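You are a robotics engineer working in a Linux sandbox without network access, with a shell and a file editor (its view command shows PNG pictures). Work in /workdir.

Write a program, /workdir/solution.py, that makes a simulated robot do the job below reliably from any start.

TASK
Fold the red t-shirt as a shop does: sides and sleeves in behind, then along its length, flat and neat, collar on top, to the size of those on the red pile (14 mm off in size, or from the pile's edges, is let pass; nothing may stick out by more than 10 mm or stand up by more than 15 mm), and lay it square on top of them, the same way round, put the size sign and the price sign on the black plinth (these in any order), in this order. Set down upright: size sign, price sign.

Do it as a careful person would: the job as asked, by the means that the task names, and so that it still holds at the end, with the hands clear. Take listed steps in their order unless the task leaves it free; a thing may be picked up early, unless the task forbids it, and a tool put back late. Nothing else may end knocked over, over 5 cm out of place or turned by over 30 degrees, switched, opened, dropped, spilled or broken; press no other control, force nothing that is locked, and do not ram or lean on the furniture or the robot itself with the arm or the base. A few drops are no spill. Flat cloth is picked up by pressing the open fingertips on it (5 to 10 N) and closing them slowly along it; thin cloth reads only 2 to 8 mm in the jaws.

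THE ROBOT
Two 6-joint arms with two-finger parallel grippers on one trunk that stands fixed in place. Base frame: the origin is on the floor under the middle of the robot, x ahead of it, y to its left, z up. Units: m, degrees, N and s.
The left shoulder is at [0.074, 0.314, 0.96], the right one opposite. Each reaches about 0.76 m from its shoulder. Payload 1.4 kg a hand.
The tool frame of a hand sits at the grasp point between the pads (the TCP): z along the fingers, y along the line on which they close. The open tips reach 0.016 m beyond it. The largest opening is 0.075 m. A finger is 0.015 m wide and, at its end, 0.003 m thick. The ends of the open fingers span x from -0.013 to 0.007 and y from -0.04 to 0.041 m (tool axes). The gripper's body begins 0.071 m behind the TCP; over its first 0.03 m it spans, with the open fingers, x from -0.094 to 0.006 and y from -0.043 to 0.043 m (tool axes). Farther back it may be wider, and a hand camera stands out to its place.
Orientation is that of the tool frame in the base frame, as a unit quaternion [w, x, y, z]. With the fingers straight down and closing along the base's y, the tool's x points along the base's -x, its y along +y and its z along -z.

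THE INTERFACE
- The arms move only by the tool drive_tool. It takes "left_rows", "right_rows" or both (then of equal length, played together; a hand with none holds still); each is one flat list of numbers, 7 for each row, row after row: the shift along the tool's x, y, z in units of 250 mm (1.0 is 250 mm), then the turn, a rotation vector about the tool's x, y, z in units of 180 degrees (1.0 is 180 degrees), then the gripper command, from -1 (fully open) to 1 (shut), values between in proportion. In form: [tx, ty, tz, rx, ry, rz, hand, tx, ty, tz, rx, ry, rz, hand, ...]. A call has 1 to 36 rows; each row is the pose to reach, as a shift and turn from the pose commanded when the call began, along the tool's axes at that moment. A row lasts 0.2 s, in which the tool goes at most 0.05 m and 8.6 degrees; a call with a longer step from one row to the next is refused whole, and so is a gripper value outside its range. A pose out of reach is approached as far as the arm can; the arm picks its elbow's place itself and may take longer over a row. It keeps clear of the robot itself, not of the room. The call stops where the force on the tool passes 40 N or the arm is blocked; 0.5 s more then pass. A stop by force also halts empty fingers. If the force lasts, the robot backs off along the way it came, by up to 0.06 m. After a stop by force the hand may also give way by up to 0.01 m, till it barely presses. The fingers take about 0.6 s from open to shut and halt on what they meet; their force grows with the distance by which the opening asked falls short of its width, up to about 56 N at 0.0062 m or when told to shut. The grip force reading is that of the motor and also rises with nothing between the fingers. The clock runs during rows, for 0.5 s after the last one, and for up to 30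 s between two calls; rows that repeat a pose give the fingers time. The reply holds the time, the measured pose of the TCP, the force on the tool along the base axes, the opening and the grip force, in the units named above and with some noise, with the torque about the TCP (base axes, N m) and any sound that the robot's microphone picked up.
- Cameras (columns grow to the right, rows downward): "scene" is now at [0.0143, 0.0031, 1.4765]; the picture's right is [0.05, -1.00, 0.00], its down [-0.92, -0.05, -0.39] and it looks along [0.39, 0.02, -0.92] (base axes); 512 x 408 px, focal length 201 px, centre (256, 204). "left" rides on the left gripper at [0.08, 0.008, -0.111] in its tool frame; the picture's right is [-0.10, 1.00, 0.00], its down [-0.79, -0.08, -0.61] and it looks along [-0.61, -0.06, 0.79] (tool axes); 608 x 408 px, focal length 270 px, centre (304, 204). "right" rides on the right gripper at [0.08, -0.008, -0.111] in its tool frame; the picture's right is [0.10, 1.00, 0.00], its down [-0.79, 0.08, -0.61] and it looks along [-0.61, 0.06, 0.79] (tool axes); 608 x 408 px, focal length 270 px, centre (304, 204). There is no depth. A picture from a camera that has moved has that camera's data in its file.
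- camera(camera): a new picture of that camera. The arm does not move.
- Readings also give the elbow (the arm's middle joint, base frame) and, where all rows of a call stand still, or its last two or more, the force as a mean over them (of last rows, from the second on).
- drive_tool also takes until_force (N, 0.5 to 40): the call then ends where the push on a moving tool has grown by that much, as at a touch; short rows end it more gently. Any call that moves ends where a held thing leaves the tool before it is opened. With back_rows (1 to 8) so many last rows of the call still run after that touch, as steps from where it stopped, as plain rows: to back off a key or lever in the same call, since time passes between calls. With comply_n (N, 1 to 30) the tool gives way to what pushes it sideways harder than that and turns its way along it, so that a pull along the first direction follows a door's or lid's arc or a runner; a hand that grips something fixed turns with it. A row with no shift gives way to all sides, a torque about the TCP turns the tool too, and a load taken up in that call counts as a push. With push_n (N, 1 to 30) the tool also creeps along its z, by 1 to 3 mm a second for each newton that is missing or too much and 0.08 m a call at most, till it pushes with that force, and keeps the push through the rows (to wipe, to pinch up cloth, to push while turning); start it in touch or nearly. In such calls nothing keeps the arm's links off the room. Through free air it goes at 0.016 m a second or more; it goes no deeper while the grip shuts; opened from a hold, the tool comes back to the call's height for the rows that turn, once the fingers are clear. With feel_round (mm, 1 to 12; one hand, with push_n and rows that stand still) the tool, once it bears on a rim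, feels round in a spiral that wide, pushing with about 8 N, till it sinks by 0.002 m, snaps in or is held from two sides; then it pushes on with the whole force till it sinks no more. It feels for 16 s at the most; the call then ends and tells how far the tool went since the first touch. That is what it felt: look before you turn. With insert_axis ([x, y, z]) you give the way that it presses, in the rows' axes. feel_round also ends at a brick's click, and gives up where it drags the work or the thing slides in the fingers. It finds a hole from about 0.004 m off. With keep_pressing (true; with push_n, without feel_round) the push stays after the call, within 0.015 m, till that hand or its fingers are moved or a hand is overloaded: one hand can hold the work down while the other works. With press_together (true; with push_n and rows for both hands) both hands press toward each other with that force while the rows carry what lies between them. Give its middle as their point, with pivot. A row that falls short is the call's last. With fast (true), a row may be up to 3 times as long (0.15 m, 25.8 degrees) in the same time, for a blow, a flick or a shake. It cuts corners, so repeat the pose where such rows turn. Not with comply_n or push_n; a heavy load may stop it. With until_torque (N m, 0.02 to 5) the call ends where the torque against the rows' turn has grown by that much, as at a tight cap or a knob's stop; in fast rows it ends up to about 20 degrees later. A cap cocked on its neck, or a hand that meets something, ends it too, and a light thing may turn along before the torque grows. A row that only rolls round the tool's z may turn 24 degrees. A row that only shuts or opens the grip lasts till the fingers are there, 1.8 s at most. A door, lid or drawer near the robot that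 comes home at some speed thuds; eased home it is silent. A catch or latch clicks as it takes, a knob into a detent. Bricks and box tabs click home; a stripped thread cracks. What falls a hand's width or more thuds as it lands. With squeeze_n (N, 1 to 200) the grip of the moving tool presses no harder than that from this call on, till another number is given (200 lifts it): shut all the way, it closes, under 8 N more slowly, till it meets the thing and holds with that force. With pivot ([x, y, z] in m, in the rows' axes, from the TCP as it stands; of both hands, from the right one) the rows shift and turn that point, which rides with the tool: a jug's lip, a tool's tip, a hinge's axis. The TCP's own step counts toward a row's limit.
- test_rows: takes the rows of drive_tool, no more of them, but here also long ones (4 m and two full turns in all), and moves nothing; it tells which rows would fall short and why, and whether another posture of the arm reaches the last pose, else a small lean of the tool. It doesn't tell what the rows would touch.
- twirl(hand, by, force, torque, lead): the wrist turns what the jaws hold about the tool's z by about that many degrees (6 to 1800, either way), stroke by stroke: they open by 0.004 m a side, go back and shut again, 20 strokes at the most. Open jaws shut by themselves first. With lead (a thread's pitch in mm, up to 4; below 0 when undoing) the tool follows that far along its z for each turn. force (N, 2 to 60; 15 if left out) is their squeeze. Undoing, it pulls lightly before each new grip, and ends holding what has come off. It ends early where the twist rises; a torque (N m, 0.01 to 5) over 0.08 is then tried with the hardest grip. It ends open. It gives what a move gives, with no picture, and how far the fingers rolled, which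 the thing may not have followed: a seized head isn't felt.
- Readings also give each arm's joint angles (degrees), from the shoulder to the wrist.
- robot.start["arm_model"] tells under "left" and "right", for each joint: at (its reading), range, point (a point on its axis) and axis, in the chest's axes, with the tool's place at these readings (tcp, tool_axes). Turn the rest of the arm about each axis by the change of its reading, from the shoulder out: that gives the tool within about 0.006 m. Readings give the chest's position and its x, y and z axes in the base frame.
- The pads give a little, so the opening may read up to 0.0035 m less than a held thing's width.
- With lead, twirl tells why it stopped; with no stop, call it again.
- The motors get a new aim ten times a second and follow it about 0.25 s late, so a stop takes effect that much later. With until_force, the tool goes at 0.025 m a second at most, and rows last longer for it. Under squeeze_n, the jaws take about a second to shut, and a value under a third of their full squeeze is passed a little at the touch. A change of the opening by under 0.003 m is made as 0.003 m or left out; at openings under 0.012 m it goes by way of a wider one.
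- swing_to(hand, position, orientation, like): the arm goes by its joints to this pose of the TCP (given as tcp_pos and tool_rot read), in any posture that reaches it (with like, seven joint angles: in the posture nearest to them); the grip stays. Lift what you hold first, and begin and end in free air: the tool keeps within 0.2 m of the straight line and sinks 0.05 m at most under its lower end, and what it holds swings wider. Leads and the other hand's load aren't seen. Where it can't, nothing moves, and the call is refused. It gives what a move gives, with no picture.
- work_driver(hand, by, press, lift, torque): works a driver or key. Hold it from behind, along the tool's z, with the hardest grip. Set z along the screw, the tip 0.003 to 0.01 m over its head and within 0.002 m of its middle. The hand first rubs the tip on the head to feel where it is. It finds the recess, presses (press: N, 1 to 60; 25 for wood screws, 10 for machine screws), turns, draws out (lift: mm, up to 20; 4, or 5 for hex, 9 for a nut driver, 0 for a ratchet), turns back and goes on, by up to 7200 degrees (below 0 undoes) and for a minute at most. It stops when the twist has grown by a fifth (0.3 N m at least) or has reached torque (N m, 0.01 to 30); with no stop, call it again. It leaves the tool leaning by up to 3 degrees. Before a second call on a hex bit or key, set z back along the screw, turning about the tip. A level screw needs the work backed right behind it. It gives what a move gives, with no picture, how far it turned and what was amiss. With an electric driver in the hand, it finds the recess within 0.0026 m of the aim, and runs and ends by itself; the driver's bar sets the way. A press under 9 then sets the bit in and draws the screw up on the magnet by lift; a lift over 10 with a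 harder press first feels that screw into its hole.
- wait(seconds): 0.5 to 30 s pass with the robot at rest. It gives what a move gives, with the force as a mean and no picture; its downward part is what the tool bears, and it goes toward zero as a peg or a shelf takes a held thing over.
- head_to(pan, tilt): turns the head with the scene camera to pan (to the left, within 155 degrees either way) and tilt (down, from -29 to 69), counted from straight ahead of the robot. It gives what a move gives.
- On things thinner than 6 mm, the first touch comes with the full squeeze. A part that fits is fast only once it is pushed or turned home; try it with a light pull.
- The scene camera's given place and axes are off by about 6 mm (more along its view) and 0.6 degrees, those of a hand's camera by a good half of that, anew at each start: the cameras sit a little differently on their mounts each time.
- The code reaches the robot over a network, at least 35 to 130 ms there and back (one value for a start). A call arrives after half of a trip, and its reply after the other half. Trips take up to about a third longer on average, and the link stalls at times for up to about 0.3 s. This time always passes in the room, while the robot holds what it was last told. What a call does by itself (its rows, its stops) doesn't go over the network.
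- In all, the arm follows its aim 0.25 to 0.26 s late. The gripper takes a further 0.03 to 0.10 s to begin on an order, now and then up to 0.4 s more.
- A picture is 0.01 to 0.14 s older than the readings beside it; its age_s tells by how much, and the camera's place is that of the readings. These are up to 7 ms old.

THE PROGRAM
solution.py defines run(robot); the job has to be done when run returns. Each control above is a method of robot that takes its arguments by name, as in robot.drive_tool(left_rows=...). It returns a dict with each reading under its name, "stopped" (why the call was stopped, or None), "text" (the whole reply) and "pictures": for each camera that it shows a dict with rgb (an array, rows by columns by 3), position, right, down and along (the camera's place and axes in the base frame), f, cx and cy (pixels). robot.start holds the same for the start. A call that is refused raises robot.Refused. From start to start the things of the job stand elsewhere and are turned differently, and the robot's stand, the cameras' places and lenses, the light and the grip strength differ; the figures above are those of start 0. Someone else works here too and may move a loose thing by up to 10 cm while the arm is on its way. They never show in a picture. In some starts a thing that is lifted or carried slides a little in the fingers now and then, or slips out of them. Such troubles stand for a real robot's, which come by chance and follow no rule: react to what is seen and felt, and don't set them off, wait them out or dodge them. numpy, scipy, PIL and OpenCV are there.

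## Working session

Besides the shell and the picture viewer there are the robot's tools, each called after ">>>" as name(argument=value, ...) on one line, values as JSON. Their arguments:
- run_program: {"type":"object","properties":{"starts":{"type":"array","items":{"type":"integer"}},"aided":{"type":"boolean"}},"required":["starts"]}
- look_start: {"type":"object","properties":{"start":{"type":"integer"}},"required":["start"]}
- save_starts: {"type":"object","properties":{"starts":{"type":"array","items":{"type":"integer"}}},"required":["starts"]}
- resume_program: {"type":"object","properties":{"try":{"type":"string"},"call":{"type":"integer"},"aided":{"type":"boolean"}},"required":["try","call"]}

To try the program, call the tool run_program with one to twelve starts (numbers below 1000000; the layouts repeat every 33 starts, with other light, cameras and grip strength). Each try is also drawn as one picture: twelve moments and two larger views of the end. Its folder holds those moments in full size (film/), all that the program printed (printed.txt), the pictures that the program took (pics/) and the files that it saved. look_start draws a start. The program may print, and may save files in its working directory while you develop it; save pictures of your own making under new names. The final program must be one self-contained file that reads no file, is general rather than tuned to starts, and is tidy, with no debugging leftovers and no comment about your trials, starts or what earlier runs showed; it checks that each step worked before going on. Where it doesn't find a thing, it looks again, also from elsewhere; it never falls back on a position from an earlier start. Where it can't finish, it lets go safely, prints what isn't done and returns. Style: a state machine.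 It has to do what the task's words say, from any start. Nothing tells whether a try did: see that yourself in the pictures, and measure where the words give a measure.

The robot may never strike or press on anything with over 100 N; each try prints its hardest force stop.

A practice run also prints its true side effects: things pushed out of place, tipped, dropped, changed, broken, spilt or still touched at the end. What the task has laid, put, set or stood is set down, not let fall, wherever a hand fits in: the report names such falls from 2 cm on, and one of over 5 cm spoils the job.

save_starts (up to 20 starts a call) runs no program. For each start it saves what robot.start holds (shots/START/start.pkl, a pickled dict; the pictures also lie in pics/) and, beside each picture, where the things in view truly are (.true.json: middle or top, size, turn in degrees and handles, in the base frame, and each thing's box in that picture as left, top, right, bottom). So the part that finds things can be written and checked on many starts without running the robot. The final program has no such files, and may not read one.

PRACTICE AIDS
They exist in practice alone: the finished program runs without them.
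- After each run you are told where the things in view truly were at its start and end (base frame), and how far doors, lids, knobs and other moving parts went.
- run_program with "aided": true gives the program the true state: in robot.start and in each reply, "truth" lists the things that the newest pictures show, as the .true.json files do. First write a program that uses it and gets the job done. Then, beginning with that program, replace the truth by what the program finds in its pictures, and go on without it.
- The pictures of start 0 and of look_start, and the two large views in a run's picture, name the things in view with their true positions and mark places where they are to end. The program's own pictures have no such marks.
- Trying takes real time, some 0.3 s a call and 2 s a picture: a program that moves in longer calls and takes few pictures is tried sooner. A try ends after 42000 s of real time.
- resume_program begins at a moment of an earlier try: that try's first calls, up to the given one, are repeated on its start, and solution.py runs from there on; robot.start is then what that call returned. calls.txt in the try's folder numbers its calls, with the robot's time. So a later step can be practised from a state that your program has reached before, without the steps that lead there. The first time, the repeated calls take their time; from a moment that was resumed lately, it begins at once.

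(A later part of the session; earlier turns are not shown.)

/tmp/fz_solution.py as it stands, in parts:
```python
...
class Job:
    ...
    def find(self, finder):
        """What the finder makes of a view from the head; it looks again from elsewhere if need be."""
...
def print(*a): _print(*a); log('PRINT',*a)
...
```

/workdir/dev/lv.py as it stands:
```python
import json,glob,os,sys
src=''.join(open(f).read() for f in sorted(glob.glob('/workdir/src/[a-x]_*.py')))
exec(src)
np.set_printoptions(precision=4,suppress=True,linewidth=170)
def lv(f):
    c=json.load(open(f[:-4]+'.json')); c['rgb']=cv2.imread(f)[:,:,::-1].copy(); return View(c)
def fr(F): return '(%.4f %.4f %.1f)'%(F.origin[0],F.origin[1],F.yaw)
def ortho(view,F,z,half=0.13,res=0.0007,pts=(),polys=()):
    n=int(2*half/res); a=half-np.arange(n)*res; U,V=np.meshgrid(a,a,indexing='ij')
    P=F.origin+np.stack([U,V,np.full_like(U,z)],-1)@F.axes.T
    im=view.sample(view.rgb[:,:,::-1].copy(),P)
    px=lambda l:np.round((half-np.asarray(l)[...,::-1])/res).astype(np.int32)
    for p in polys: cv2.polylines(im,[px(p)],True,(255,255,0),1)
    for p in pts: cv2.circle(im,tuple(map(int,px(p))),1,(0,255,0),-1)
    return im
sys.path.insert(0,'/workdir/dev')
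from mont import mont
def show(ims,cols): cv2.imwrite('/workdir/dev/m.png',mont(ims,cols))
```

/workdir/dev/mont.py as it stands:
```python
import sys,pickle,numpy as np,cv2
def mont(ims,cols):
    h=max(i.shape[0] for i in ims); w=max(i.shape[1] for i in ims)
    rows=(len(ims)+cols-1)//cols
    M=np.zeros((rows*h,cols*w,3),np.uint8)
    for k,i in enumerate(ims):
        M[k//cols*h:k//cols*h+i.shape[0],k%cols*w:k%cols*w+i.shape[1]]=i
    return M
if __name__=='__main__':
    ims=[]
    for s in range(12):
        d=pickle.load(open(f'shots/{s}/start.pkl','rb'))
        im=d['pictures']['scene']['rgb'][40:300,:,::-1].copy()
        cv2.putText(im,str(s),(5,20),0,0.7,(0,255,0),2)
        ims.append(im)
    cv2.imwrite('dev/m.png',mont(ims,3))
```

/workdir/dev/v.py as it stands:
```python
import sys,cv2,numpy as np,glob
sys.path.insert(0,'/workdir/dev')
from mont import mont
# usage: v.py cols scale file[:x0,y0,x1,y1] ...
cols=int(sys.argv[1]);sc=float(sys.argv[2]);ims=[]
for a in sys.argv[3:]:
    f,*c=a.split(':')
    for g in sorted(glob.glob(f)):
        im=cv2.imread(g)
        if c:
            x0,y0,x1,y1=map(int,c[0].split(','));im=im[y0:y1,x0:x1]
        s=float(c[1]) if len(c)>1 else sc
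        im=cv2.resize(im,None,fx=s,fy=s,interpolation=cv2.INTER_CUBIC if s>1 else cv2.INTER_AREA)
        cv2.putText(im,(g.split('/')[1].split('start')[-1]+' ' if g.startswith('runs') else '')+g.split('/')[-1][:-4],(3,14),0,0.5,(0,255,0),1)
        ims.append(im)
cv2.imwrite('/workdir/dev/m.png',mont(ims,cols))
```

View /workdir/dev/m.png

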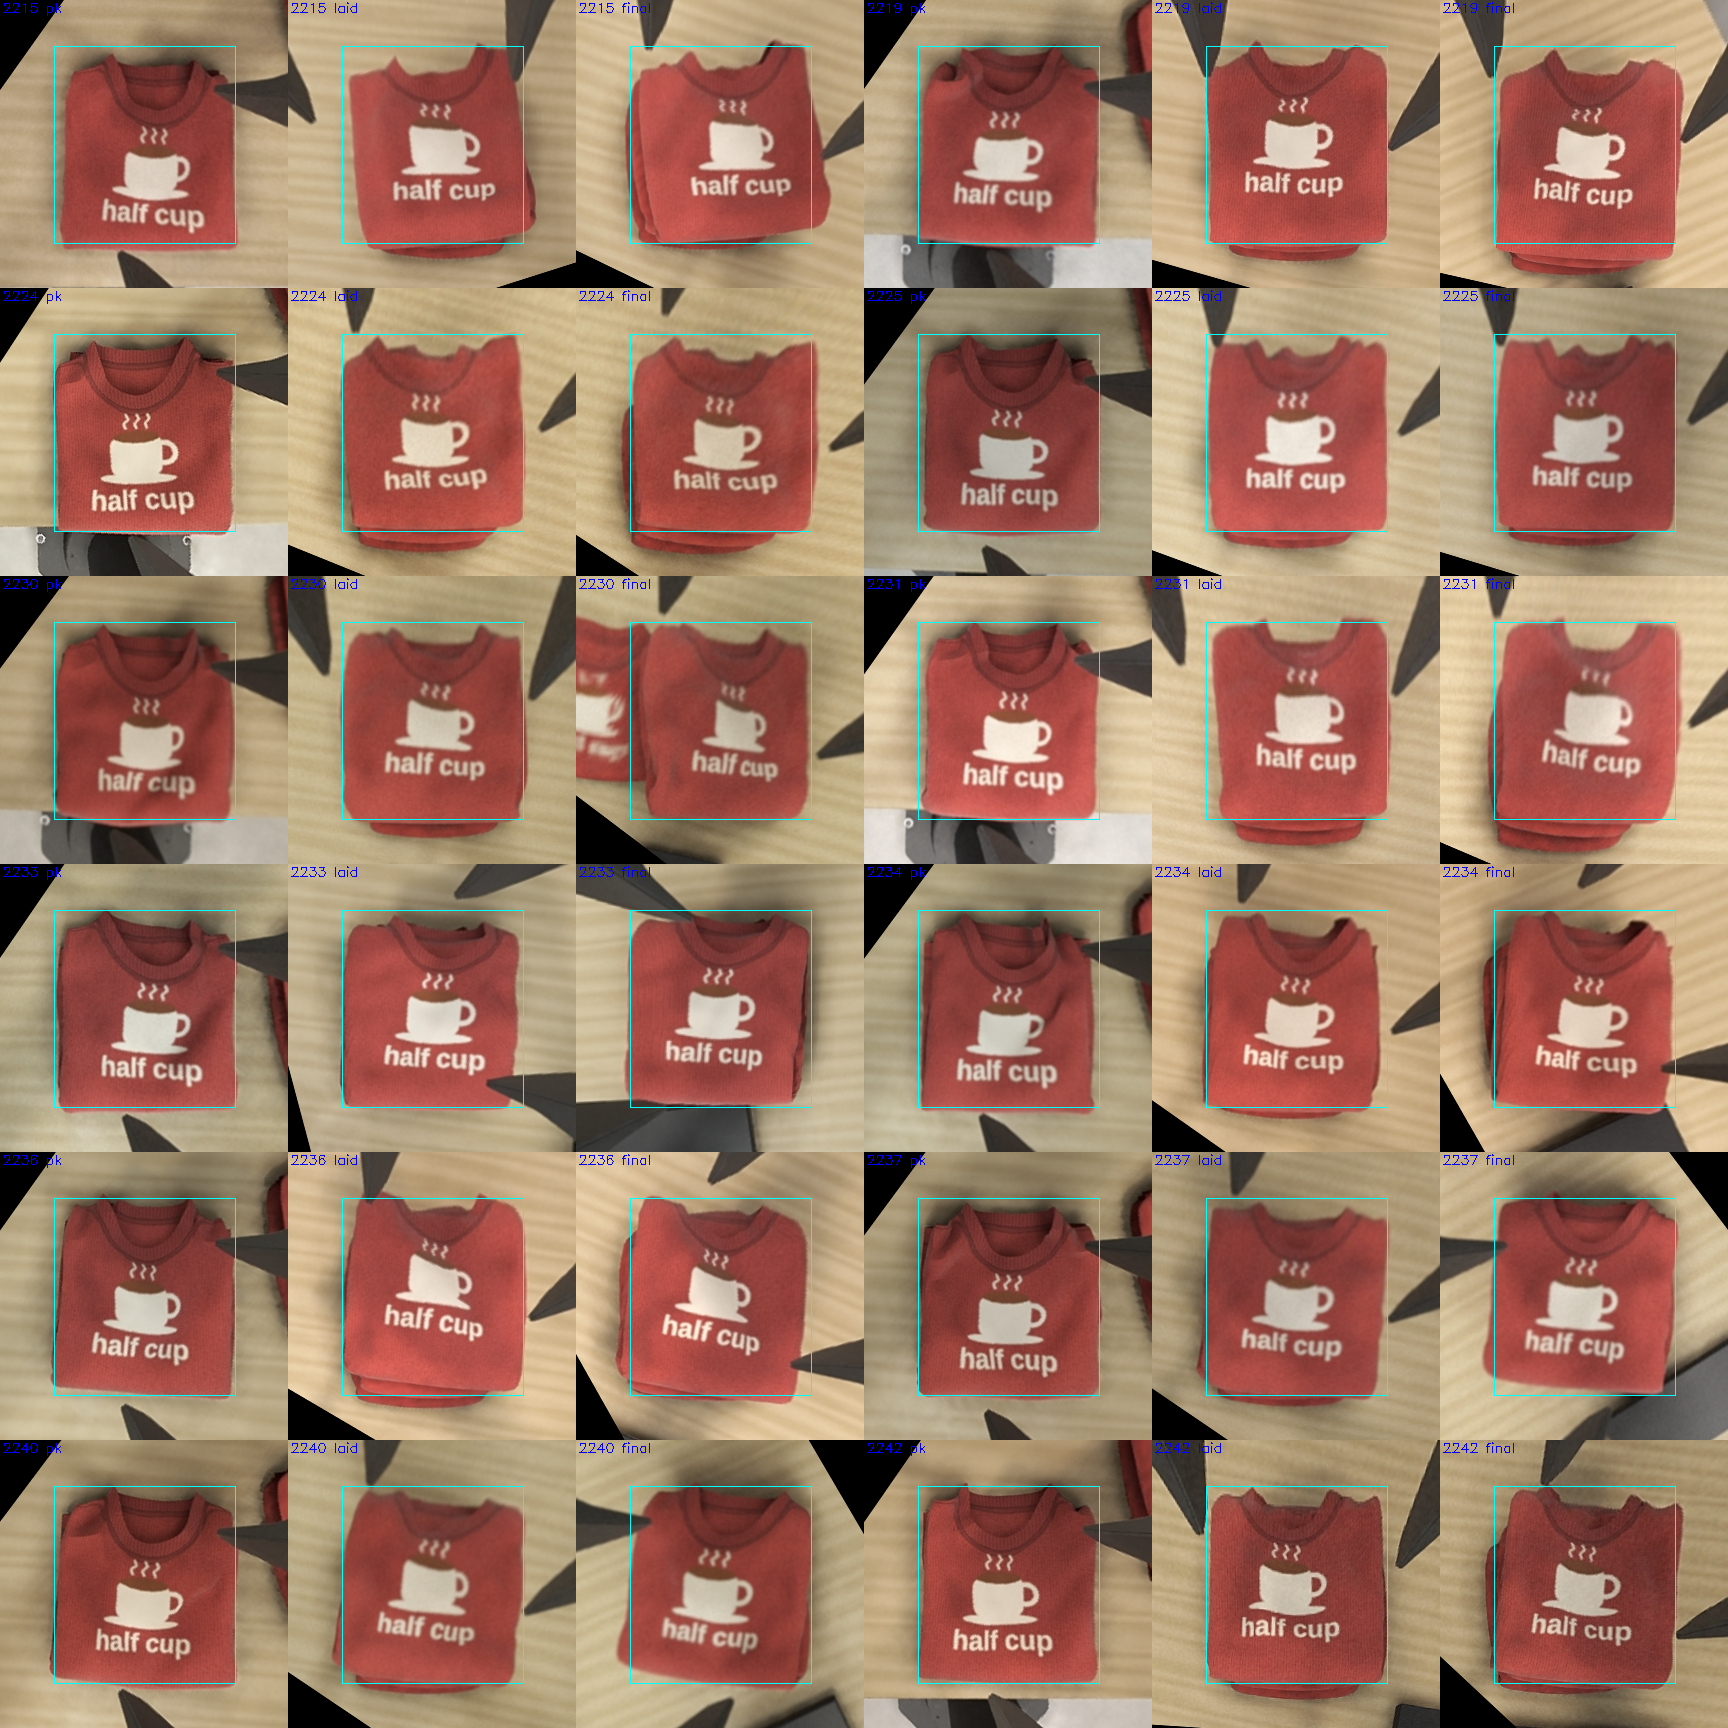

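```bash
cd /workdir; grep -A7 -E "PUSH" runs/060_start2230/log.txt | grep -vE "^--" | sed -e 's/ wall=.*//' -e 's/ gf=[0-9.]*//' | cut -c1-150 | grep -vE "tip=\[ *1[0-9][0-9]\." ; cat dev/h50.py; python3 dev/h50.py 060 | tail -30
```

```text
  PUSH right open 21 z [ 0.5   0.01 -0.86] (0.5498 -0.4602 33.9) -> (0.5342 -0.3413 21.0) goal (0.4818 -0.1200 4.0) offset -40
  #185 t=359.5 r n=13 tip=[ 574.8 -570.9   72.3] d=[ 1. -1.  2.] z=[ 0.5   0.01 -0.86] F=[-8.9, 7.0, 0.6] w=21.2
  #186 t=360.9 r n=4 tip=[ 573.7 -570.2   14. ] d=[-0. -0.  1.] z=[ 0.5   0.01 -0.87] F=[-8.5, 6.1, 2.0] w=21.2
  #187 t=361.9 r n=2 tip=[ 574.2 -569.4    6.8] d=[-0.  0.  5.] z=[ 0.51  0.02 -0.86] F=[-2.5, 1.2, 4.1] w=21.2
  #188 t=366.6 r n=21 tip=[ 524.5 -430.2   13.3] d=[-0. -2. -0.] z=[ 0.49 -0.1  -0.86] F=[2.1, -1.3, -1.7] w=21.2
  #189 t=368.4 r n=6 tip=[ 533.9 -453.8   69.2] d=[-1. -1. -1.] z=[ 0.49 -0.1  -0.87] F=[-0.5, 0.7, -4.1] w=21.2
  TRUE fetch_pile shirt [0.406, 0.077, 0.753] top 0.782 own [[0.473, 0.09, 0.749], [0.477, 0.038, 0.749]] neck [0.495, 0.07, 0.747]
  PUSH right open 19 z [ 0.52  0.13 -0.84] (0.5483 -0.3497 2.0) -> (0.5385 -0.2703 32.0) goal (0.4818 -0.1200 4.0) offset 20
  #192 t=375.0 r n=13 tip=[ 560.8 -458.    70.1] d=[-3. -2.  0.] z=[ 0.52  0.13 -0.84] F=[-6.1, 3.3, 0.9] w=18.1
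  #193 t=376.4 r n=4 tip=[ 562.5 -456.    14.3] d=[-1.  0.  1.] z=[ 0.52  0.13 -0.84] F=[-0.6, -0.5, 2.0] w=18.1
  #194 t=377.4 r n=2 tip=[ 562.7 -455.3    6.9] d=[-1.  1.  5.] z=[ 0.52  0.14 -0.84] F=[-2.9, -0.6, 7.1] w=18.1
  #195 t=381.3 r n=17 tip=[ 598.8 -329.    14.9] d=[ 1. -1.  2.] z=[ 0.39  0.36 -0.85] F=[-6.1, 2.2, 1.5] w=18.1
  #196 t=383.1 r n=6 tip=[ 610.5 -351.    67.9] d=[-1. -1. -2.] z=[ 0.38  0.37 -0.85] F=[1.1, 0.8, -1.8] w=18.1
  TRUE fetch_pile shirt [0.406, 0.077, 0.753] top 0.782 own [[0.473, 0.09, 0.749], [0.477, 0.038, 0.749]] neck [0.495, 0.07, 0.747]
  PUSH right open 25 z [ 0.29  0.31 -0.91] (0.5316 -0.2731 31.1) -> (0.4976 -0.1995 17.6) goal (0.4818 -0.1200 4.0) offset -14
  #199 t=390.7 r n=15 tip=[ 583.8 -368.2   70.5] d=[ 2. -1.  1.] z=[ 0.29  0.3  -0.91] F=[-8.2, 3.0, -0.4] w=24.2
  #200 t=392.1 r n=4 tip=[ 582.9 -368.2   13.5] d=[ 1. -1.  1.] z=[ 0.29  0.3  -0.91] F=[-2.3, 1.4, 1.0] w=24.2
  #201 t=393.1 r n=2 tip=[ 582.3 -367.1    6.5] d=[ 0. -0.  4.] z=[ 0.29  0.31 -0.91] F=[-3.8, 1.8, 5.0] w=24.2
  #202 t=397.0 r n=17 tip=[ 508.4 -281.4   12.3] d=[ 1. -2. -1.] z=[ 0.35  0.23 -0.91] F=[3.4, -2.3, -1.5] w=24.2
  #203 t=398.8 r n=6 tip=[ 515.2 -305.2   68.8] d=[-1.  0. -1.] z=[ 0.35  0.23 -0.91] F=[0.6, 0.1, -1.9] w=24.2
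  TRUE fetch_pile shirt [0.406, 0.077, 0.753] top 0.782 own [[0.473, 0.09, 0.749], [0.477, 0.038, 0.749]] neck [0.495, 0.07, 0.747]
  PUSH right open 75 z [-0.03  0.12 -0.99] (0.5045 -0.2014 16.4) -> (0.4818 -0.1200 4.0) goal (0.4818 -0.1200 4.0) offset -6
  #206 t=406.2 r n=16 tip=[ 540.4 -302.7   65.9] d=[ 1. -1.  1.] z=[-0.03  0.11 -0.99] F=[-1.9, 0.7, 1.1] w=74.9
  #207 t=407.6 r n=4 tip=[ 538.9 -302.6    8.3] d=[-0. -1.  0.] z=[-0.03  0.11 -0.99] F=[8.4, -1.9, -2.3] w=74.9
  #208 t=408.6 r n=2 tip=[ 538.5 -302.9    1.1] d=[-1. -1.  4.] z=[-0.03  0.11 -0.99] F=[-3.9, 0.3, 6.6] w=74.8
  #209 t=412.5 r n=17 tip=[ 480.2 -202.1    5.9] d=[-1. -3. -2.] z=[-0.    0.11 -0.99] F=[4.3, -1.3, -0.7] w=74.9
  #210 t=414.3 r n=6 tip=[ 482.  -227.    63.6] d=[-1. -1. -1.] z=[-0.01  0.12 -0.99] F=[-0.1, -1.1, -2.0] w=74.9
  TRUE fetch_pile shirt [0.406, 0.077, 0.753] top 0.782 own [[0.473, 0.09, 0.749], [0.477, 0.038, 0.749]] neck [0.495, 0.07, 0.747]
  PUSH right open 36 z [ 0.32 -0.36 -0.88] (0.4855 -0.1261 8.6) -> (0.5492 -0.2729 18.4) goal (0.5603 -0.4615 25.5) offset -20
  #244 t=511.5 r n=28 tip=[451.9 -22.6  68.9] d=[-0.  1. -1.] z=[ 0.31 -0.36 -0.88] F=[-6.6, -8.1, 0.5] w=36.5
  #245 t=512.8 r n=4 tip=[452.4 -22.3  12.5] d=[ 0.  1. -1.] z=[ 0.31 -0.36 -0.88] F=[-7.6, -8.4, 2.2] w=36.5
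  #246 t=513.9 r n=2 tip=[453.2 -22.5  10.7] d=[1. 1. 8.] z=[ 0.33 -0.37 -0.87] F=[0.4, 7.9, 9.1] w=36.4
  #247 t=519.3 r n=24 tip=[ 506.8 -202.2   19.9] d=[3. 2. 3.] z=[ 0.39 -0.3  -0.87] F=[1.4, 3.9, 2.1] w=36.6
  #248 t=521.1 r n=6 tip=[ 495.3 -181.6   69.8] d=[ 0. -2. -0.] z=[ 0.37 -0.31 -0.87] F=[1.5, 0.0, -3.1] w=36.5
  TRUE return_pile shirt [0.582, -0.256, 0.791] top 0.809 own [[0.628, -0.207, 0.79], [0.663, -0.249, 0.79]] neck [0.659, -0.206, 0.782]
  PUSH right open 14 z [ 0.54  0.44 -0.72] (0.5813 -0.2565 40.1) -> (0.5446 -0.2225 14.3) goal (0.5603 -0.4615 25.5) offset -20
  #251 t=532.5 r n=18 tip=[ 653.  -334.5   71.2] d=[-2. -0.  1.] z=[ 0.54  0.43 -0.72] F=[-6.4, 3.4, 1.5] w=14.5
  #252 t=533.9 r n=4 tip=[ 654.8 -334.6   15.1] d=[ 0. -1.  2.] z=[ 0.54  0.43 -0.72] F=[-1.0, 0.4, 2.1] w=14.5
  #253 t=534.9 r n=2 tip=[ 655.8 -333.5    6.4] d=[1. 0. 4.] z=[ 0.54  0.45 -0.72] F=[-6.8, 1.9, 4.8] w=14.4
  #254 t=538.4 r n=15 tip=[ 557.4 -303.5   13.2] d=[ 2. -2.  0.] z=[ 0.68  0.16 -0.71] F=[3.3, -2.0, -2.0] w=14.5
  #255 t=540.2 r n=6 tip=[ 561.9 -328.7   70. ] d=[ 0. -0.  0.] z=[ 0.67  0.16 -0.72] F=[1.6, 0.5, -2.4] w=14.5
  TRUE return_pile shirt [0.547, -0.223, 0.791] top 0.809 own [[0.611, -0.2, 0.79], [0.623, -0.255, 0.79]] neck [0.639, -0.214, 0.782]
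  PUSH right open 48 z [ 0.29 -0.34 -0.89] (0.5470 -0.2272 14.3) -> (0.5622 -0.3865 -3.4) goal (0.5603 -0.4615 25.5) offset 10
  #258 t=550.9 r n=29 tip=[ 532.6 -120.7   68.6] d=[ 0.  0. -1.] z=[ 0.29 -0.34 -0.89] F=[-8.9, -7.3, 1.6] w=48.5
  #259 t=552.2 r n=4 tip=[ 532.5 -121.3   14.3] d=[ 0. -0.  1.] z=[ 0.29 -0.34 -0.89] F=[-1.1, -0.1, 0.8] w=48.5
  #260 t=553.2 r n=2 tip=[ 532.1 -121.8    9.6] d=[-1. -1.  7.] z=[ 0.29 -0.36 -0.88] F=[-6.2, -1.7, 8.8] w=48.5
  #261 t=558.6 r n=24 tip=[ 575.4 -306.4   19. ] d=[0. 1. 3.] z=[ 0.18 -0.42 -0.89] F=[2.9, 3.3, 1.9] w=48.6
  #262 t=560.3 r n=6 tip=[ 574.7 -281.8   69.8] d=[-2. -1. -0.] z=[ 0.17 -0.43 -0.89] F=[1.8, 0.1, -2.1] w=48.5
  TRUE return_pile shirt [0.609, -0.379, 0.791] top 0.809 own [[0.674, -0.362, 0.79], [0.681, -0.417, 0.79]] neck [0.701, -0.378, 0.782]
  PUSH right open 17 z [ 0.55  0.27 -0.79] (0.6039 -0.3870 5.6) -> (0.5973 -0.3375 -30.6) goal (0.5603 -0.4615 25.5) offset -40
  #265 t=569.8 r n=14 tip=[ 607.1 -494.7   70.6] d=[ 1. -1.  1.] z=[ 0.55  0.27 -0.79] F=[-10.2, 7.1, 0.7] w=17.5
  #266 t=571.2 r n=4 tip=[ 606.3 -494.7   13.3] d=[-0. -1.  0.] z=[ 0.55  0.27 -0.79] F=[8.6, -5.9, -2.0] w=17.5
  #267 t=572.2 r n=2 tip=[ 606.8 -492.4    8.1] d=[0. 1. 6.] z=[ 0.55  0.28 -0.78] F=[-3.2, 0.9, 3.7] w=17.5
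  #268 t=576.1 r n=17 tip=[ 535.3 -395.6   15.8] d=[ 1. -3.  1.] z=[ 0.61 -0.11 -0.78] F=[3.1, -2.0, -1.7] w=17.5
  #269 t=577.9 r n=6 tip=[ 518.7 -414.4   69.1] d=[-1.  1. -1.] z=[ 0.6  -0.11 -0.79] F=[3.1, -2.5, -4.0] w=17.5
  TRUE return_pile shirt [0.599, -0.328, 0.791] top 0.809 own [[0.663, -0.351, 0.79], [0.637, -0.4, 0.79]] neck [0.676, -0.379, 0.782]
  PUSH right open 21 z [ 0.43 -0.2  -0.88] (0.5903 -0.3431 -25.9) -> (0.5744 -0.3686 -18.0) goal (0.5603 -0.4615 25.5) offset -10
  #272 t=587.2 r n=23 tip=[ 642.3 -248.7   70.6] d=[0. 1. 1.] z=[ 0.42 -0.2  -0.88] F=[-13.6, -2.8, 0.7] w=21.5
  #273 t=588.5 r n=4 tip=[ 642.3 -250.5   24.2] d=[ 0. -0. 11.] z=[ 0.43 -0.22 -0.88] F=[-2.0, 3.8, 11.9] w=21.5
  #274 t=589.5 r n=2 tip=[ 642.1 -251.4   21.4] d=[-0. -1. 19.] z=[ 0.43 -0.24 -0.87] F=[-3.6, 7.0, 20.5] w=21.5
  #275 t=592.5 r n=12 tip=[ 600.4 -291.6   27.7] d=[ 1.  1. -0.] z=[ 0.45 -0.14 -0.88] F=[6.2, 2.3, 0.2] w=21.5
  #276 t=594.2 r n=6 tip=[ 608.4 -268.7   69.5] d=[ 1. -1. -1.] z=[ 0.45 -0.15 -0.88] F=[5.8, 1.6, -2.7] w=21.5
  TRUE return_pile shirt [0.585, -0.356, 0.791] top 0.811 own [[0.651, -0.368, 0.79], [0.634, -0.421, 0.79]] neck [0.669, -0.394, 0.782]
  PUSH right open 21 z [ 0.33 -0.43 -0.84] (0.5788 -0.3702 -18.5) -> (0.5624 -0.4174 0.2) goal (0.5603 -0.4615 25.5) offset -20
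  #279 t=605.5 r n=23 tip=[ 612.5 -267.4   69.8] d=[ 1.  1. -0.] z=[ 0.33 -0.43 -0.84] F=[-12.8, -4.9, 0.8] w=21.5
  #280 t=606.8 r n=4 tip=[ 611.1 -269.4   26.7] d=[-0. -0. 13.] z=[ 0.34 -0.46 -0.82] F=[-2.0, 5.9, 13.7] w=21.5
  #281 t=608.0 r n=2 tip=[ 612.6 -272.2   24.8] d=[ 1. -3. 22.] z=[ 0.35 -0.49 -0.8 ] F=[-11.0, 7.0, 21.5] w=21.2
  #282 t=611.5 r n=15 tip=[ 551.1 -338.    30.7] d=[ 2. -0. -1.] z=[ 0.45 -0.3  -0.84] F=[3.5, 1.8, -1.7] w=21.5
  #283 t=613.3 r n=6 tip=[ 549.1 -312.6   68.6] d=[-0. -1. -2.] z=[ 0.45 -0.31 -0.84] F=[-4.0, -1.3, -0.6] w=21.5
  TRUE return_pile shirt [0.579, -0.403, 0.791] top 0.811 own [[0.645, -0.39, 0.79], [0.648, -0.446, 0.79]] neck [0.671, -0.408, 0.782]
  PUSH right open 72 z [ 0.14 -0.4  -0.9 ] (0.5732 -0.4123 2.3) -> (0.5712 -0.4923 14.8) goal (0.5603 -0.4615 25.5) offset -0
  #286 t=625.8 r n=27 tip=[ 582.7 -306.1   70.8] d=[1. 0. 1.] z=[ 0.14 -0.4  -0.91] F=[-7.7, -1.8, 1.6] w=72.1
  #287 t=627.2 r n=4 tip=[ 581.9 -308.1   27.4] d=[-0. -2. 14.] z=[ 0.14 -0.44 -0.89] F=[2.0, 5.2, 13.6] w=72.1
  #288 t=628.2 r n=2 tip=[ 581.4 -308.4   25.5] d=[-1. -2. 22.] z=[ 0.14 -0.46 -0.88] F=[-5.7, 9.2, 22.4] w=72.1
  #289 t=632.6 r n=19 tip=[ 554.  -416.2   32.4] d=[3. 0. 0.] z=[ 0.23 -0.37 -0.9 ] F=[4.2, 1.1, 0.7] w=72.2
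  #290 t=634.3 r n=6 tip=[ 544.3 -392.1   68.9] d=[-0. -2. -1.] z=[ 0.22 -0.37 -0.9 ] F=[0.4, 0.6, -3.4] w=72.1
  TRUE return_pile shirt [0.568, -0.494, 0.783] top 0.813 own [[0.63, -0.466, 0.786], [0.646, -0.519, 0.778]] neck [0.659, -0.476, 0.776]
exec(open('/workdir/dev/lv.py').read())
import re,ast
R=[]
for d in sorted(glob.glob('runs/%s_start*'%sys.argv[1])):
    if not os.path.exists(d+'/log.txt'): continue
    L=open(d+'/log.txt').read(); i=L.find('STATE return_pile')
    if i<0 or '2128' in d: continue
    F=r'\((\S+) (\S+) (\S+)\)'; mk=lambda a:Frame((float(a[0]),float(a[1])),float(a[2]))
    for loaded,part,last in ((0,L[:i],re.search('STATE stack.*pile '+F,L)),(1,L[i:],re.search('STATE place_signs.*pile '+F,L))):
        P=re.findall(r'PUSH right open (\d+) z \[(.*?)\] '+F+' -> '+F+r'.*offset (\S+)',part)
        for k,p in enumerate(P):
            if k+1==len(P) and not last: continue
            got=mk(P[k+1][2:5]) if k+1<len(P) else mk(last.groups()); a,b=mk(p[2:5]),mk(p[5:8])
            if got.distance(a)<0.003: continue
            m=a.towards(b,0.5); w=2*m.local(b.origin); e=(got.origin-b.origin)[:2]@m.axes[:2,:2]
            R.append((loaded,np.array(p[1].split(),float)@m.axes[:,0],*(w*1000),b.yaw-a.yaw,*(e*1000),got.yaw-b.yaw))
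    t=re.findall(r'TRUE \w+ ([TB]) (\[.*?\]) (\S+)',L); o=''
    for n in 'TB':
        q=[x for x in t if x[0]==n]
        if q: o+=' %s %.0f mm %.0f deg'%(n,1000*np.linalg.norm(np.subtract(ast.literal_eval(q[0][1]),ast.literal_eval(q[-1][1]))),float(q[-1][2])-float(q[0][2]))
    h=re.search('STATE fetch_pile.*pile '+F,L)
    if last: print(d[-4:],len(P),((mk(last.groups()).origin-mk(h.groups()).origin)[:2]*1000).round(),round(float(last[3])-float(h[3])),end=' | ')
R=np.array(R); print()
for ld in (0,1):
    r=R[(R[:,0]==ld)&(R[:,3]*(1-2*ld)>60)]; A=np.c_[np.ones(len(r)),r[:,1],r[:,2],r[:,4]]
    for k,n in ((5,'ahead'),(6,'aside'),(7,'yaw')):
        c=np.linalg.lstsq(A,r[:,k],rcond=None)[0]; print(ld,len(r),n,'const,lean,ahead,turn',c.round(2),'mean %.1f sd %.1f -> %.1f'%(r[:,k].mean(),r[:,k].std(),(r[:,k]-A@c).std()))
print(R[np.abs(R[:,7])>8].round(1))
2215 1 [14.  3.] 6 | 2219 4 [  5. -10.] -6 | 2224 2 [7. 1.] 5 | 2225 2 [16.  1.] -8 | 2230 7 [  7. -27.] -21 | 2231 3 [ 6. -3.] 1 | 2233 4 [-12.  -5.] -3 | 2234 3 [-18.   3.] 4 | 2236 5 [ 3. -5.] -9 | 2237 3 [-20.   2.] 1 | 2240 3 [-4. -6.] -3 | 2242 2 [ 9. -2.] 9 | 
0 33 ahead const,lean,ahead,turn [-1.96 11.99 -0.32 -0.14] mean 1.9 sd 9.9 -> 7.0
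0 33 aside const,lean,ahead,turn [-1.46 -2.68 -0.05  0.08] mean -1.9 sd 3.2 -> 2.8
0 33 yaw const,lean,ahead,turn [ 3.35 -8.   -0.13  0.07] mean 1.7 sd 6.1 -> 4.9
1 31 ahead const,lean,ahead,turn [-2.36 35.72 -0.41  0.1 ] mean 3.8 sd 15.0 -> 12.4
1 31 aside const,lean,ahead,turn [-0.11  2.52  0.06  0.34] mean -1.5 sd 4.2 -> 2.7
1 31 yaw const,lean,ahead,turn [-2.04 21.76  0.13  0.26] mean 1.4 sd 7.6 -> 5.8
[[   1.     0.6   -5.8 -142.3    1.4   14.5    1.     8.6]
 [   0.     0.7   20.8  118.2   31.9  -14.3   -6.7    8.5]
 [   1.     0.4   -7.2 -111.9  -24.6    2.5   -8.8  -11.1]
 [   0.     0.5  -46.2  135.7    0.     7.6    0.7    8.7]
 [   0.     0.4   41.   112.7  -12.9    8.6  -14.   -19. ]
 [   1.     0.2   27.7 -157.6    9.8   35.     8.5   21.7]
 [   1.     0.3    0.  -160.   -17.7   41.5   -4.5    9. ]
 [   0.     0.8  -17.7  118.2  -10.     9.1   -2.7  -10.5]
 [   1.     0.3  -13.6 -140.2    7.2   21.8    5.5   11.8]
 [   1.    -0.   -50.5 -138.5   -4.5   29.    -6.6   -9.1]
 [   0.     0.   -11.7  134.1    2.3   -2.3    0.4    8.9]
 [   1.     0.    10.8 -113.1  -13.2   -9.1   -5.1   -8.5]
 [   1.     0.3   12.4 -159.1  -12.1   16.7   -2.6    9.3]
 [   1.     0.    -8.8  -79.9  -10.7    0.1   -8.1   -8.8]
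 [   1.     0.1   -4.8  -72.6   -2.    -2.5   -7.    -8.5]]
```

```bash
cd /workdir; cat dev/lv.py; ls runs/060_start2230 | grep -E "return|fetch" | grep png | tr '\n' ' '; cat > dev/h51.py <<'E'
exec(open('/workdir/dev/lv.py').read())
d=sys.argv[1]; ims=[]
for f in sorted(glob.glob(d+'/v*_pile_s.png')):
    im=cv2.imread(f); m=(im[...,2].astype(int)-im[...,1]>50)
    c=im[100:260,230:440]; c=cv2.resize(c,None,fx=2,fy=2,interpolation=cv2.INTER_CUBIC); cv2.putText(c,f.split('/')[-1],(2,14),0,0.5,(0,255,0),1); ims.append(c)
while len(ims)%4: ims.append(ims[0]*0)
cv2.imwrite('dev/m.png',np.vstack([np.hstack(ims[i:i+4]) for i in range(0,len(ims),4)]))
E
python3 dev/h51.py runs/060_start2230
```

```text
import json,glob,os,sys
src=''.join(open(f).read() for f in sorted(glob.glob('/workdir/src/[a-x]_*.py')))
exec(src)
np.set_printoptions(precision=4,suppress=True,linewidth=170)
def lv(f):
    c=json.load(open(f[:-4]+'.json')); c['rgb']=cv2.imread(f)[:,:,::-1].copy(); return View(c)
def fr(F): return '(%.4f %.4f %.1f)'%(F.origin[0],F.origin[1],F.yaw)
def ortho(view,F,z,half=0.13,res=0.0007,pts=(),polys=()):
    n=int(2*half/res); a=half-np.arange(n)*res; U,V=np.meshgrid(a,a,indexing='ij')
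    P=F.origin+np.stack([U,V,np.full_like(U,z)],-1)@F.axes.T
    im=view.sample(view.rgb[:,:,::-1].copy(),P)
    px=lambda l:np.round((half-np.asarray(l)[...,::-1])/res).astype(np.int32)
    for p in polys: cv2.polylines(im,[px(p)],True,(255,255,0),1)
    for p in pts: cv2.circle(im,tuple(map(int,px(p))),1,(0,255,0),-1)
    return im
sys.path.insert(0,'/workdir/dev')
from mont import mont
def show(ims,cols): cv2.imwrite('/workdir/dev/m.png',mont(ims,cols))
v31_fetch_pile_s.png v32_fetch_pile_s.png v33_fetch_pile_s.png v34_fetch_pile_s.png v35_fetch_pile_s.png v42_return_pile_s.png v43_return_pile_s.png v44_return_pile_s.png v45_return_pile_s.png v46_return_pile_s.png v47_return_pile_s.png v48_return_pile_s.png v49_return_pile_s.png 
```

View /workdir/dev/m.png

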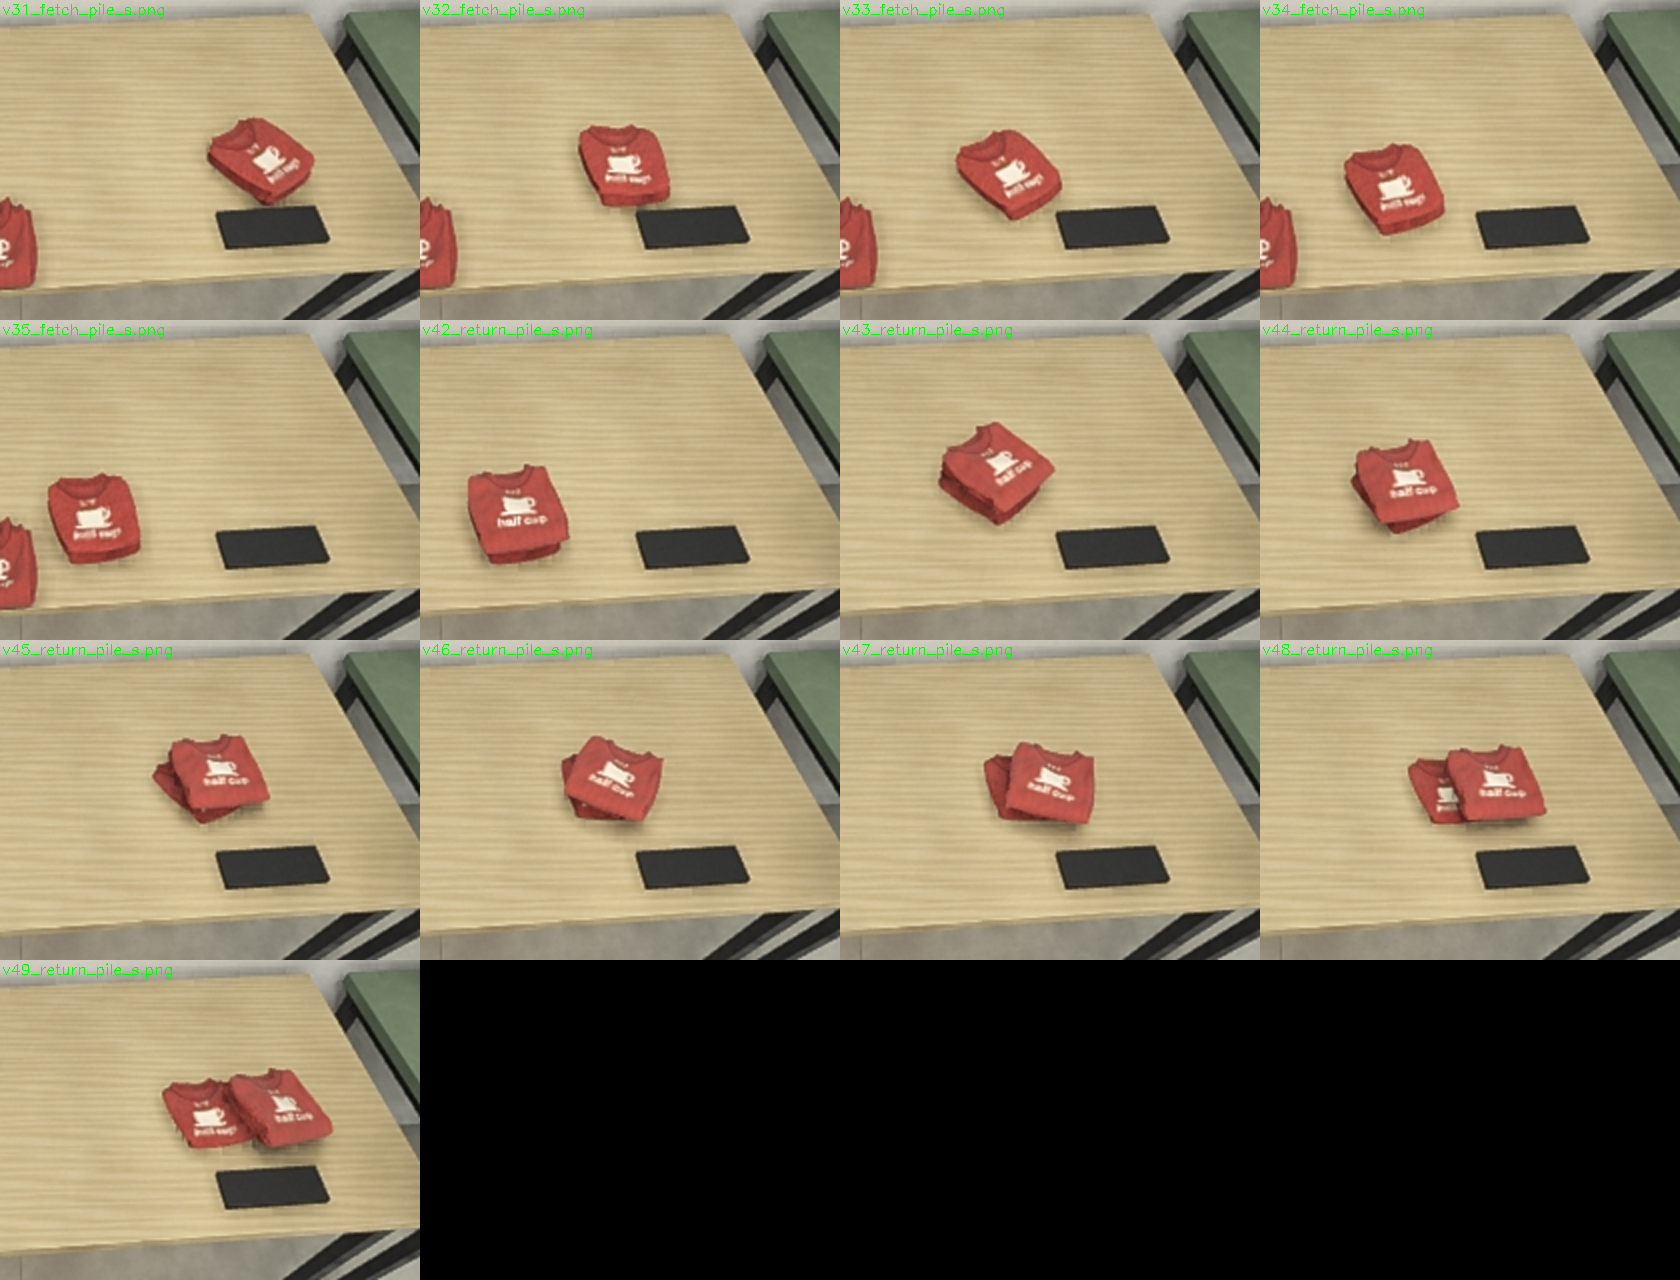

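```bash
cd /workdir; cat > dev/h52.py <<'E'
import glob,re,sys,numpy as np
F=r'\((\S+) (\S+) (\S+)\)'
for d in sorted(glob.glob('runs/'+sys.argv[1]+'_start*/')):
    try: L=open(d+'log.txt').read()
    except: continue
    i=L.find('STATE return_pile'); out=[]
    M=list(re.finditer(r'PUSH right open (\d+) z \[(.*?)\] '+F+' -> '+F+r'.*\n((?:  #.*\n)+)',L))
    for k,m in enumerate(M):
        rows=m[9].strip('\n').split('\n')
        P=lambda r:(np.array(re.search(r'tip=\[(.*?)\]',r)[1].split(),float),np.array(re.search(r'd=\[(.*?)\]',r)[1].split(),float),np.array(re.search(r'F=\[(.*?)\]',r)[1].split(','),float))
        o=[P(r) for r in rows]; nominal=o[0][0][2]-o[0][1][2]-65
        nxt=re.search(r'(?:PUSH.*?\] |STATE (?:stack|place_signs).*pile )'+F,L[m.end():])
        out.append('%s%s lo%.0f felt%+.1f(%.0f) end%.0f e%+.0f'%('R' if m.start()>i else 'f',m[1],nominal,o[2][0][2]-nominal,o[2][2][2],o[3][0][2]-nominal,float(nxt[3])-float(m[8]) if nxt else 99))
    print(d[-5:-1],' | '.join(out))
E
python3 dev/h52.py 060; cat dev/h49.py; python3 dev/h49.py | tail -20
```

```text
2215 f29 lo5 felt+1.4(5) end6 e-1 | R17 lo5 felt+3.7(4) end8 e+9
2219 f14 lo5 felt+0.4(5) end9 e+8 | f13 lo5 felt+1.3(6) end6 e+7 | f19 lo5 felt+0.2(5) end5 e-1 | f75 lo-0 felt-0.6(4) end5 e+3 | R36 lo5 felt+2.2(8) end9 e+4 | R75 lo0 felt+2.9(7) end10 e+1 | R72 lo5 felt+2.6(7) end9 e+8 | R25 lo5 felt+2.2(6) end10 e-11
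2224 f14 lo5 felt-0.8(4) end6 e+0 | f19 lo5 felt-1.3(4) end5 e+9 | R19 lo5 felt+5.0(3) end10 e+2 | R29 lo5 felt+2.6(4) end8 e+6
2225 f13 lo5 felt+0.1(4) end6 e-7 | f70 lo5 felt-1.7(3) end3 e+4 | f69 lo2 felt-0.8(2) end3 e+7 | R25 lo5 felt+3.7(7) end9 e+6 | R56 lo2 felt+1.9(5) end12 e-4
2230 f21 lo5 felt+1.5(4) end8 e-19 | f19 lo5 felt+1.8(7) end10 e-1 | f25 lo4 felt+2.0(5) end8 e-1 | f75 lo-0 felt+1.2(7) end6 e+3 | R36 lo5 felt+5.8(9) end15 e+22 | R14 lo5 felt+1.2(5) end8 e+0 | R48 lo5 felt+5.0(9) end14 e+9 | R17 lo5 felt+3.5(4) end11 e+5 | R21 lo5 felt+16.8(20) end23 e-0 | R21 lo5 felt+20.0(22) end26 e+2 | R72 lo5 felt+20.7(22) end28 e-2
2231 f13 lo5 felt-1.4(2) end5 e-1 | f13 lo5 felt-2.2(4) end3 e-10 | f21 lo5 felt-1.3(2) end3 e+4 | R19 lo5 felt+2.0(6) end7 e+6 | R25 lo5 felt+2.6(6) end8 e+6 | R19 lo5 felt+1.6(5) end8 e+0
2233 f75 lo-0 felt+1.3(7) end7 e+5 | f75 lo0 felt+0.3(5) end4 e+4 | f75 lo-0 felt+0.1(6) end7 e+2 | R75 lo3 felt+3.4(9) end8 e-5 | R75 lo-0 felt+4.1(10) end8 e-1 | R75 lo-0 felt+3.7(14) end9 e-6 | R75 lo0 felt+3.1(12) end8 e-4
2234 f72 lo5 felt+0.6(6) end7 e-6 | f75 lo2 felt-0.0(3) end5 e+8 | f75 lo-0 felt-0.7(2) end4 e+7 | R36 lo5 felt+3.6(8) end8 e+6 | R75 lo0 felt+3.7(8) end9 e-5 | R75 lo0 felt+1.9(10) end9 e-3
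2236 f16 lo5 felt+0.7(4) end7 e-3 | f75 lo-0 felt+0.1(6) end6 e+2 | R29 lo5 felt+3.8(8) end10 e+12 | R28 lo-0 felt+3.1(7) end8 e-9 | R47 lo0 felt+1.5(6) end7 e-6 | R75 lo0 felt+2.0(7) end7 e-4 | R14 lo5 felt-0.5(4) end5 e-2
2237 f72 lo5 felt+1.0(8) end7 e-6 | f75 lo0 felt-0.3(5) end5 e+9 | f75 lo-0 felt-0.2(5) end5 e+6 | R48 lo5 felt+4.1(8) end11 e+5 | R75 lo0 felt+3.1(8) end8 e-8 | R75 lo-0 felt+2.8(6) end8 e-7
2240 f65 lo0 felt-0.4(2) end6 e+6 | f71 lo0 felt-2.1(2) end4 e+5 | f75 lo-0 felt-1.4(3) end4 e+6 | R36 lo5 felt+4.3(7) end11 e+9 | R69 lo-0 felt+2.4(6) end9 e-9 | R75 lo3 felt+1.8(5) end8 e-8
2242 f57 lo2 felt-1.1(0) end5 e+3 | f75 lo-0 felt-1.3(5) end6 e+6 | R48 lo5 felt+2.0(7) end9 e+7 | R36 lo5 felt+3.1(7) end10 e+8
import glob,re,numpy as np
R=[]
for d in sorted(glob.glob('runs/05[4-9]_start*/')+glob.glob('runs/06?_start*/')):
    try: L=open(d+'log.txt').read()
    except: continue
    for m in re.finditer(r'PUSH (\w+) open (\d+) z \[(.*?)\] .*\n((?:  #.*\n)+)',L):
        rows=[r for r in m[4].split('\n') if r]
        P=lambda r:([float(x) for x in re.search(r'tip=\[(.*?)\]',r)[1].split()],[float(x) for x in re.search(r'd=\[(.*?)\]',r)[1].split()],[float(x) for x in re.search(r'F=\[(.*?)\]',r)[1].split(',')],int(re.search(r'n=(\d+)',r)[1]))
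        o=[P(r) for r in rows]; k=next((i for i in range(2,len(o)) if o[i][3]>2),None)
        if k is None: continue
        a,b=o[k-1],o[k]; R.append((a[0][2],a[1][2],b[0][2],b[1][2],b[2][2],np.hypot(*b[1][:2])))
        if b[2][2]>6 or np.hypot(*b[1][:2])>10 or 'NOTOK' in rows[k]: print(d[5:-1],m[1][0],m[2],m[3],'| start',a[0],a[1][2],'| end',b[0],b[1],b[2],'NOTOK' in rows[k])
R=np.array(R); print(len(R)); print(np.percentile(R,(1,10,50,90,99),axis=0).round(1))
054_start2128 r 36  0.47  0.11 -0.88 | start [331.8, 90.2, 10.2] -1.0 | end [333.7, 88.4, 8.3] [-174.0, 47.0, -1.0] [-4.1, 2.7, 8.8] True
054_start2135 r 75  0.2   0.35 -0.91 | start [360.1, -573.7, 5.3] 2.0 | end [378.6, -552.7, 5.4] [-21.0, -43.0, 4.0] [-0.1, -5.3, 3.7] True
056_start2200 r 75  0.04 -0.31 -0.95 | start [380.4, -17.6, 4.6] 1.0 | end [395.9, -97.9, -4.0] [1.0, 62.0, -7.0] [-3.2, 25.8, 25.6] True
056_start2200 r 58  0.05 -0.4  -0.91 | start [343.3, -124.1, 5.7] 1.0 | end [344.3, -131.5, 2.8] [-19.0, 97.0, 1.0] [-0.7, 3.6, 15.8] True
056_start2200 r 58  0.05 -0.4  -0.91 | start [343.2, -123.9, 5.4] 3.0 | end [343.2, -129.4, 2.8] [-20.0, 99.0, 3.0] [-0.3, 3.2, 9.3] True
056_start2200 r 58  0.05 -0.4  -0.91 | start [342.2, -124.1, 5.2] 2.0 | end [342.6, -130.2, 2.2] [-20.0, 98.0, 1.0] [-0.2, 3.8, 16.6] True
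056_start2203 r 36  0.31 -0.26 -0.91 | start [459.3, -14.0, 10.6] 3.0 | end [459.9, -161.3, 8.8] [10.0, 23.0, 3.0] [-5.2, 9.3, 11.1] False
056_start2203 r 16  0.34  0.22 -0.91 | start [430.8, -506.7, 5.4] 0.0 | end [445.4, -502.6, 5.0] [-90.0, -106.0, 0.0] [-1.3, 2.4, 1.8] True
260
[[ -1.3  -2.    1.9  -2.4  -3.3   0. ]
 [  3.4  -1.    3.6  -2.   -1.9   1. ]
 [  8.8   1.    8.7  -1.   -0.7   2.2]
 [ 10.5   5.   13.1   2.    1.8   3.6]
 [ 15.6  12.5  23.1   3.   13.  100.4]]
```

```bash
cd /workdir; ls runs/060_start2237/*place_signs_r.png runs/060_start2240/*place_signs_r.png; python3 dev/v.py 4 0.75 $(ls runs/060_start2237/*place_signs_r.png runs/060_start2240/*place_signs_r.png); python3 dev/h50.py 056 | head -8; ls dev/*.py | tr '\n' ' '
```

```text
runs/060_start2237/v52_place_signs_r.png
runs/060_start2237/v53_place_signs_r.png
runs/060_start2237/v59_place_signs_r.png
runs/060_start2237/v60_place_signs_r.png
runs/060_start2240/v48_place_signs_r.png
runs/060_start2240/v49_place_signs_r.png
runs/060_start2240/v56_place_signs_r.png
runs/060_start2240/v57_place_signs_r.png
2188 3 [ 2. -5.] 3 | 2189 1 [-1. -1.] 3 | 2190 2 [5. 4.] -6 | 2193 2 [ 1. -7.] 0 | 2195 2 [ 8. -5.] 2 | 2196 3 [ 1. -6.] -11 | 2199 3 [-1. -1.] 9 | 2202 2 [-5. -2.] -11 | 2203 6 [ 1. 10.] -16 | 2206 3 [ 6. -1.] 2 | 
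0 26 ahead const,lean,ahead,turn [-4.75 13.89 -0.47  0.  ] mean -0.4 sd 12.7 -> 6.0
0 26 aside const,lean,ahead,turn [-2.17  0.27  0.06 -0.02] mean -2.1 sd 2.4 -> 2.1
0 26 yaw const,lean,ahead,turn [ 4.1  -5.14 -0.08  0.05] mean 2.5 sd 2.7 -> 2.0
1 24 ahead const,lean,ahead,turn [-4.14 23.54 -0.45  0.14] mean 1.8 sd 6.8 -> 4.9
1 24 aside const,lean,ahead,turn [ 1.78 -3.47  0.05  0.18] mean 0.1 sd 6.2 -> 5.9
1 24 yaw const,lean,ahead,turn [-2.31  9.04  0.12  0.09] mean -0.3 sd 2.9 -> 2.0
[[  1.   -0.  -17.1 -47.   -5.3   9.6   3.5 -16.4]
dev/c.py dev/cal.py dev/cal2.py dev/cal3.py dev/cal4.py dev/dbg.py dev/e1.py dev/e10.py dev/e11.py dev/e12.py dev/e13.py dev/e14.py dev/e15.py dev/e16.py dev/e17.py dev/e18.py dev/e19.py dev/e2.py dev/e20.py dev/e21.py dev/e22.py dev/e23.py dev/e24.py dev/e25.py dev/e26.py dev/e27.py dev/e28.py dev/e29.py dev/e3.py dev/e30.py dev/e4.py dev/e5.py dev/e6.py dev/e7.py dev/e8.py dev/e9.py dev/ed.py dev/fake.py dev/fake2.py dev/h11.py dev/h12.py dev/h14.py dev/h15.py dev/h16.py dev/h17.py dev/h18.py dev/h19.py dev/h20.py dev/h21.py dev/h22.py dev/h23.py dev/h24.py dev/h25.py dev/h26.py dev/h27.py dev/h28.py dev/h29.py dev/h30.py dev/h31.py dev/h32.py dev/h33.py dev/h34.py dev/h35.py dev/h36.py dev/h37.py dev/h38.py dev/h39.py dev/h40.py dev/h41.py dev/h42.py dev/h43.py dev/h44.py dev/h45.py dev/h46.py dev/h47.py dev/h48.py dev/h49.py dev/h50.py dev/h51.py dev/h52.py dev/h9.py dev/handerr.py dev/kin.py dev/l2.py dev/lay.py dev/lib0.py dev/list.py dev/lv.py dev/mont.py dev/ortho.py dev/piles.py dev/t1.py dev/t2.py dev/t3.py dev/tips.py dev/tmpl.py dev/v.py 
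```

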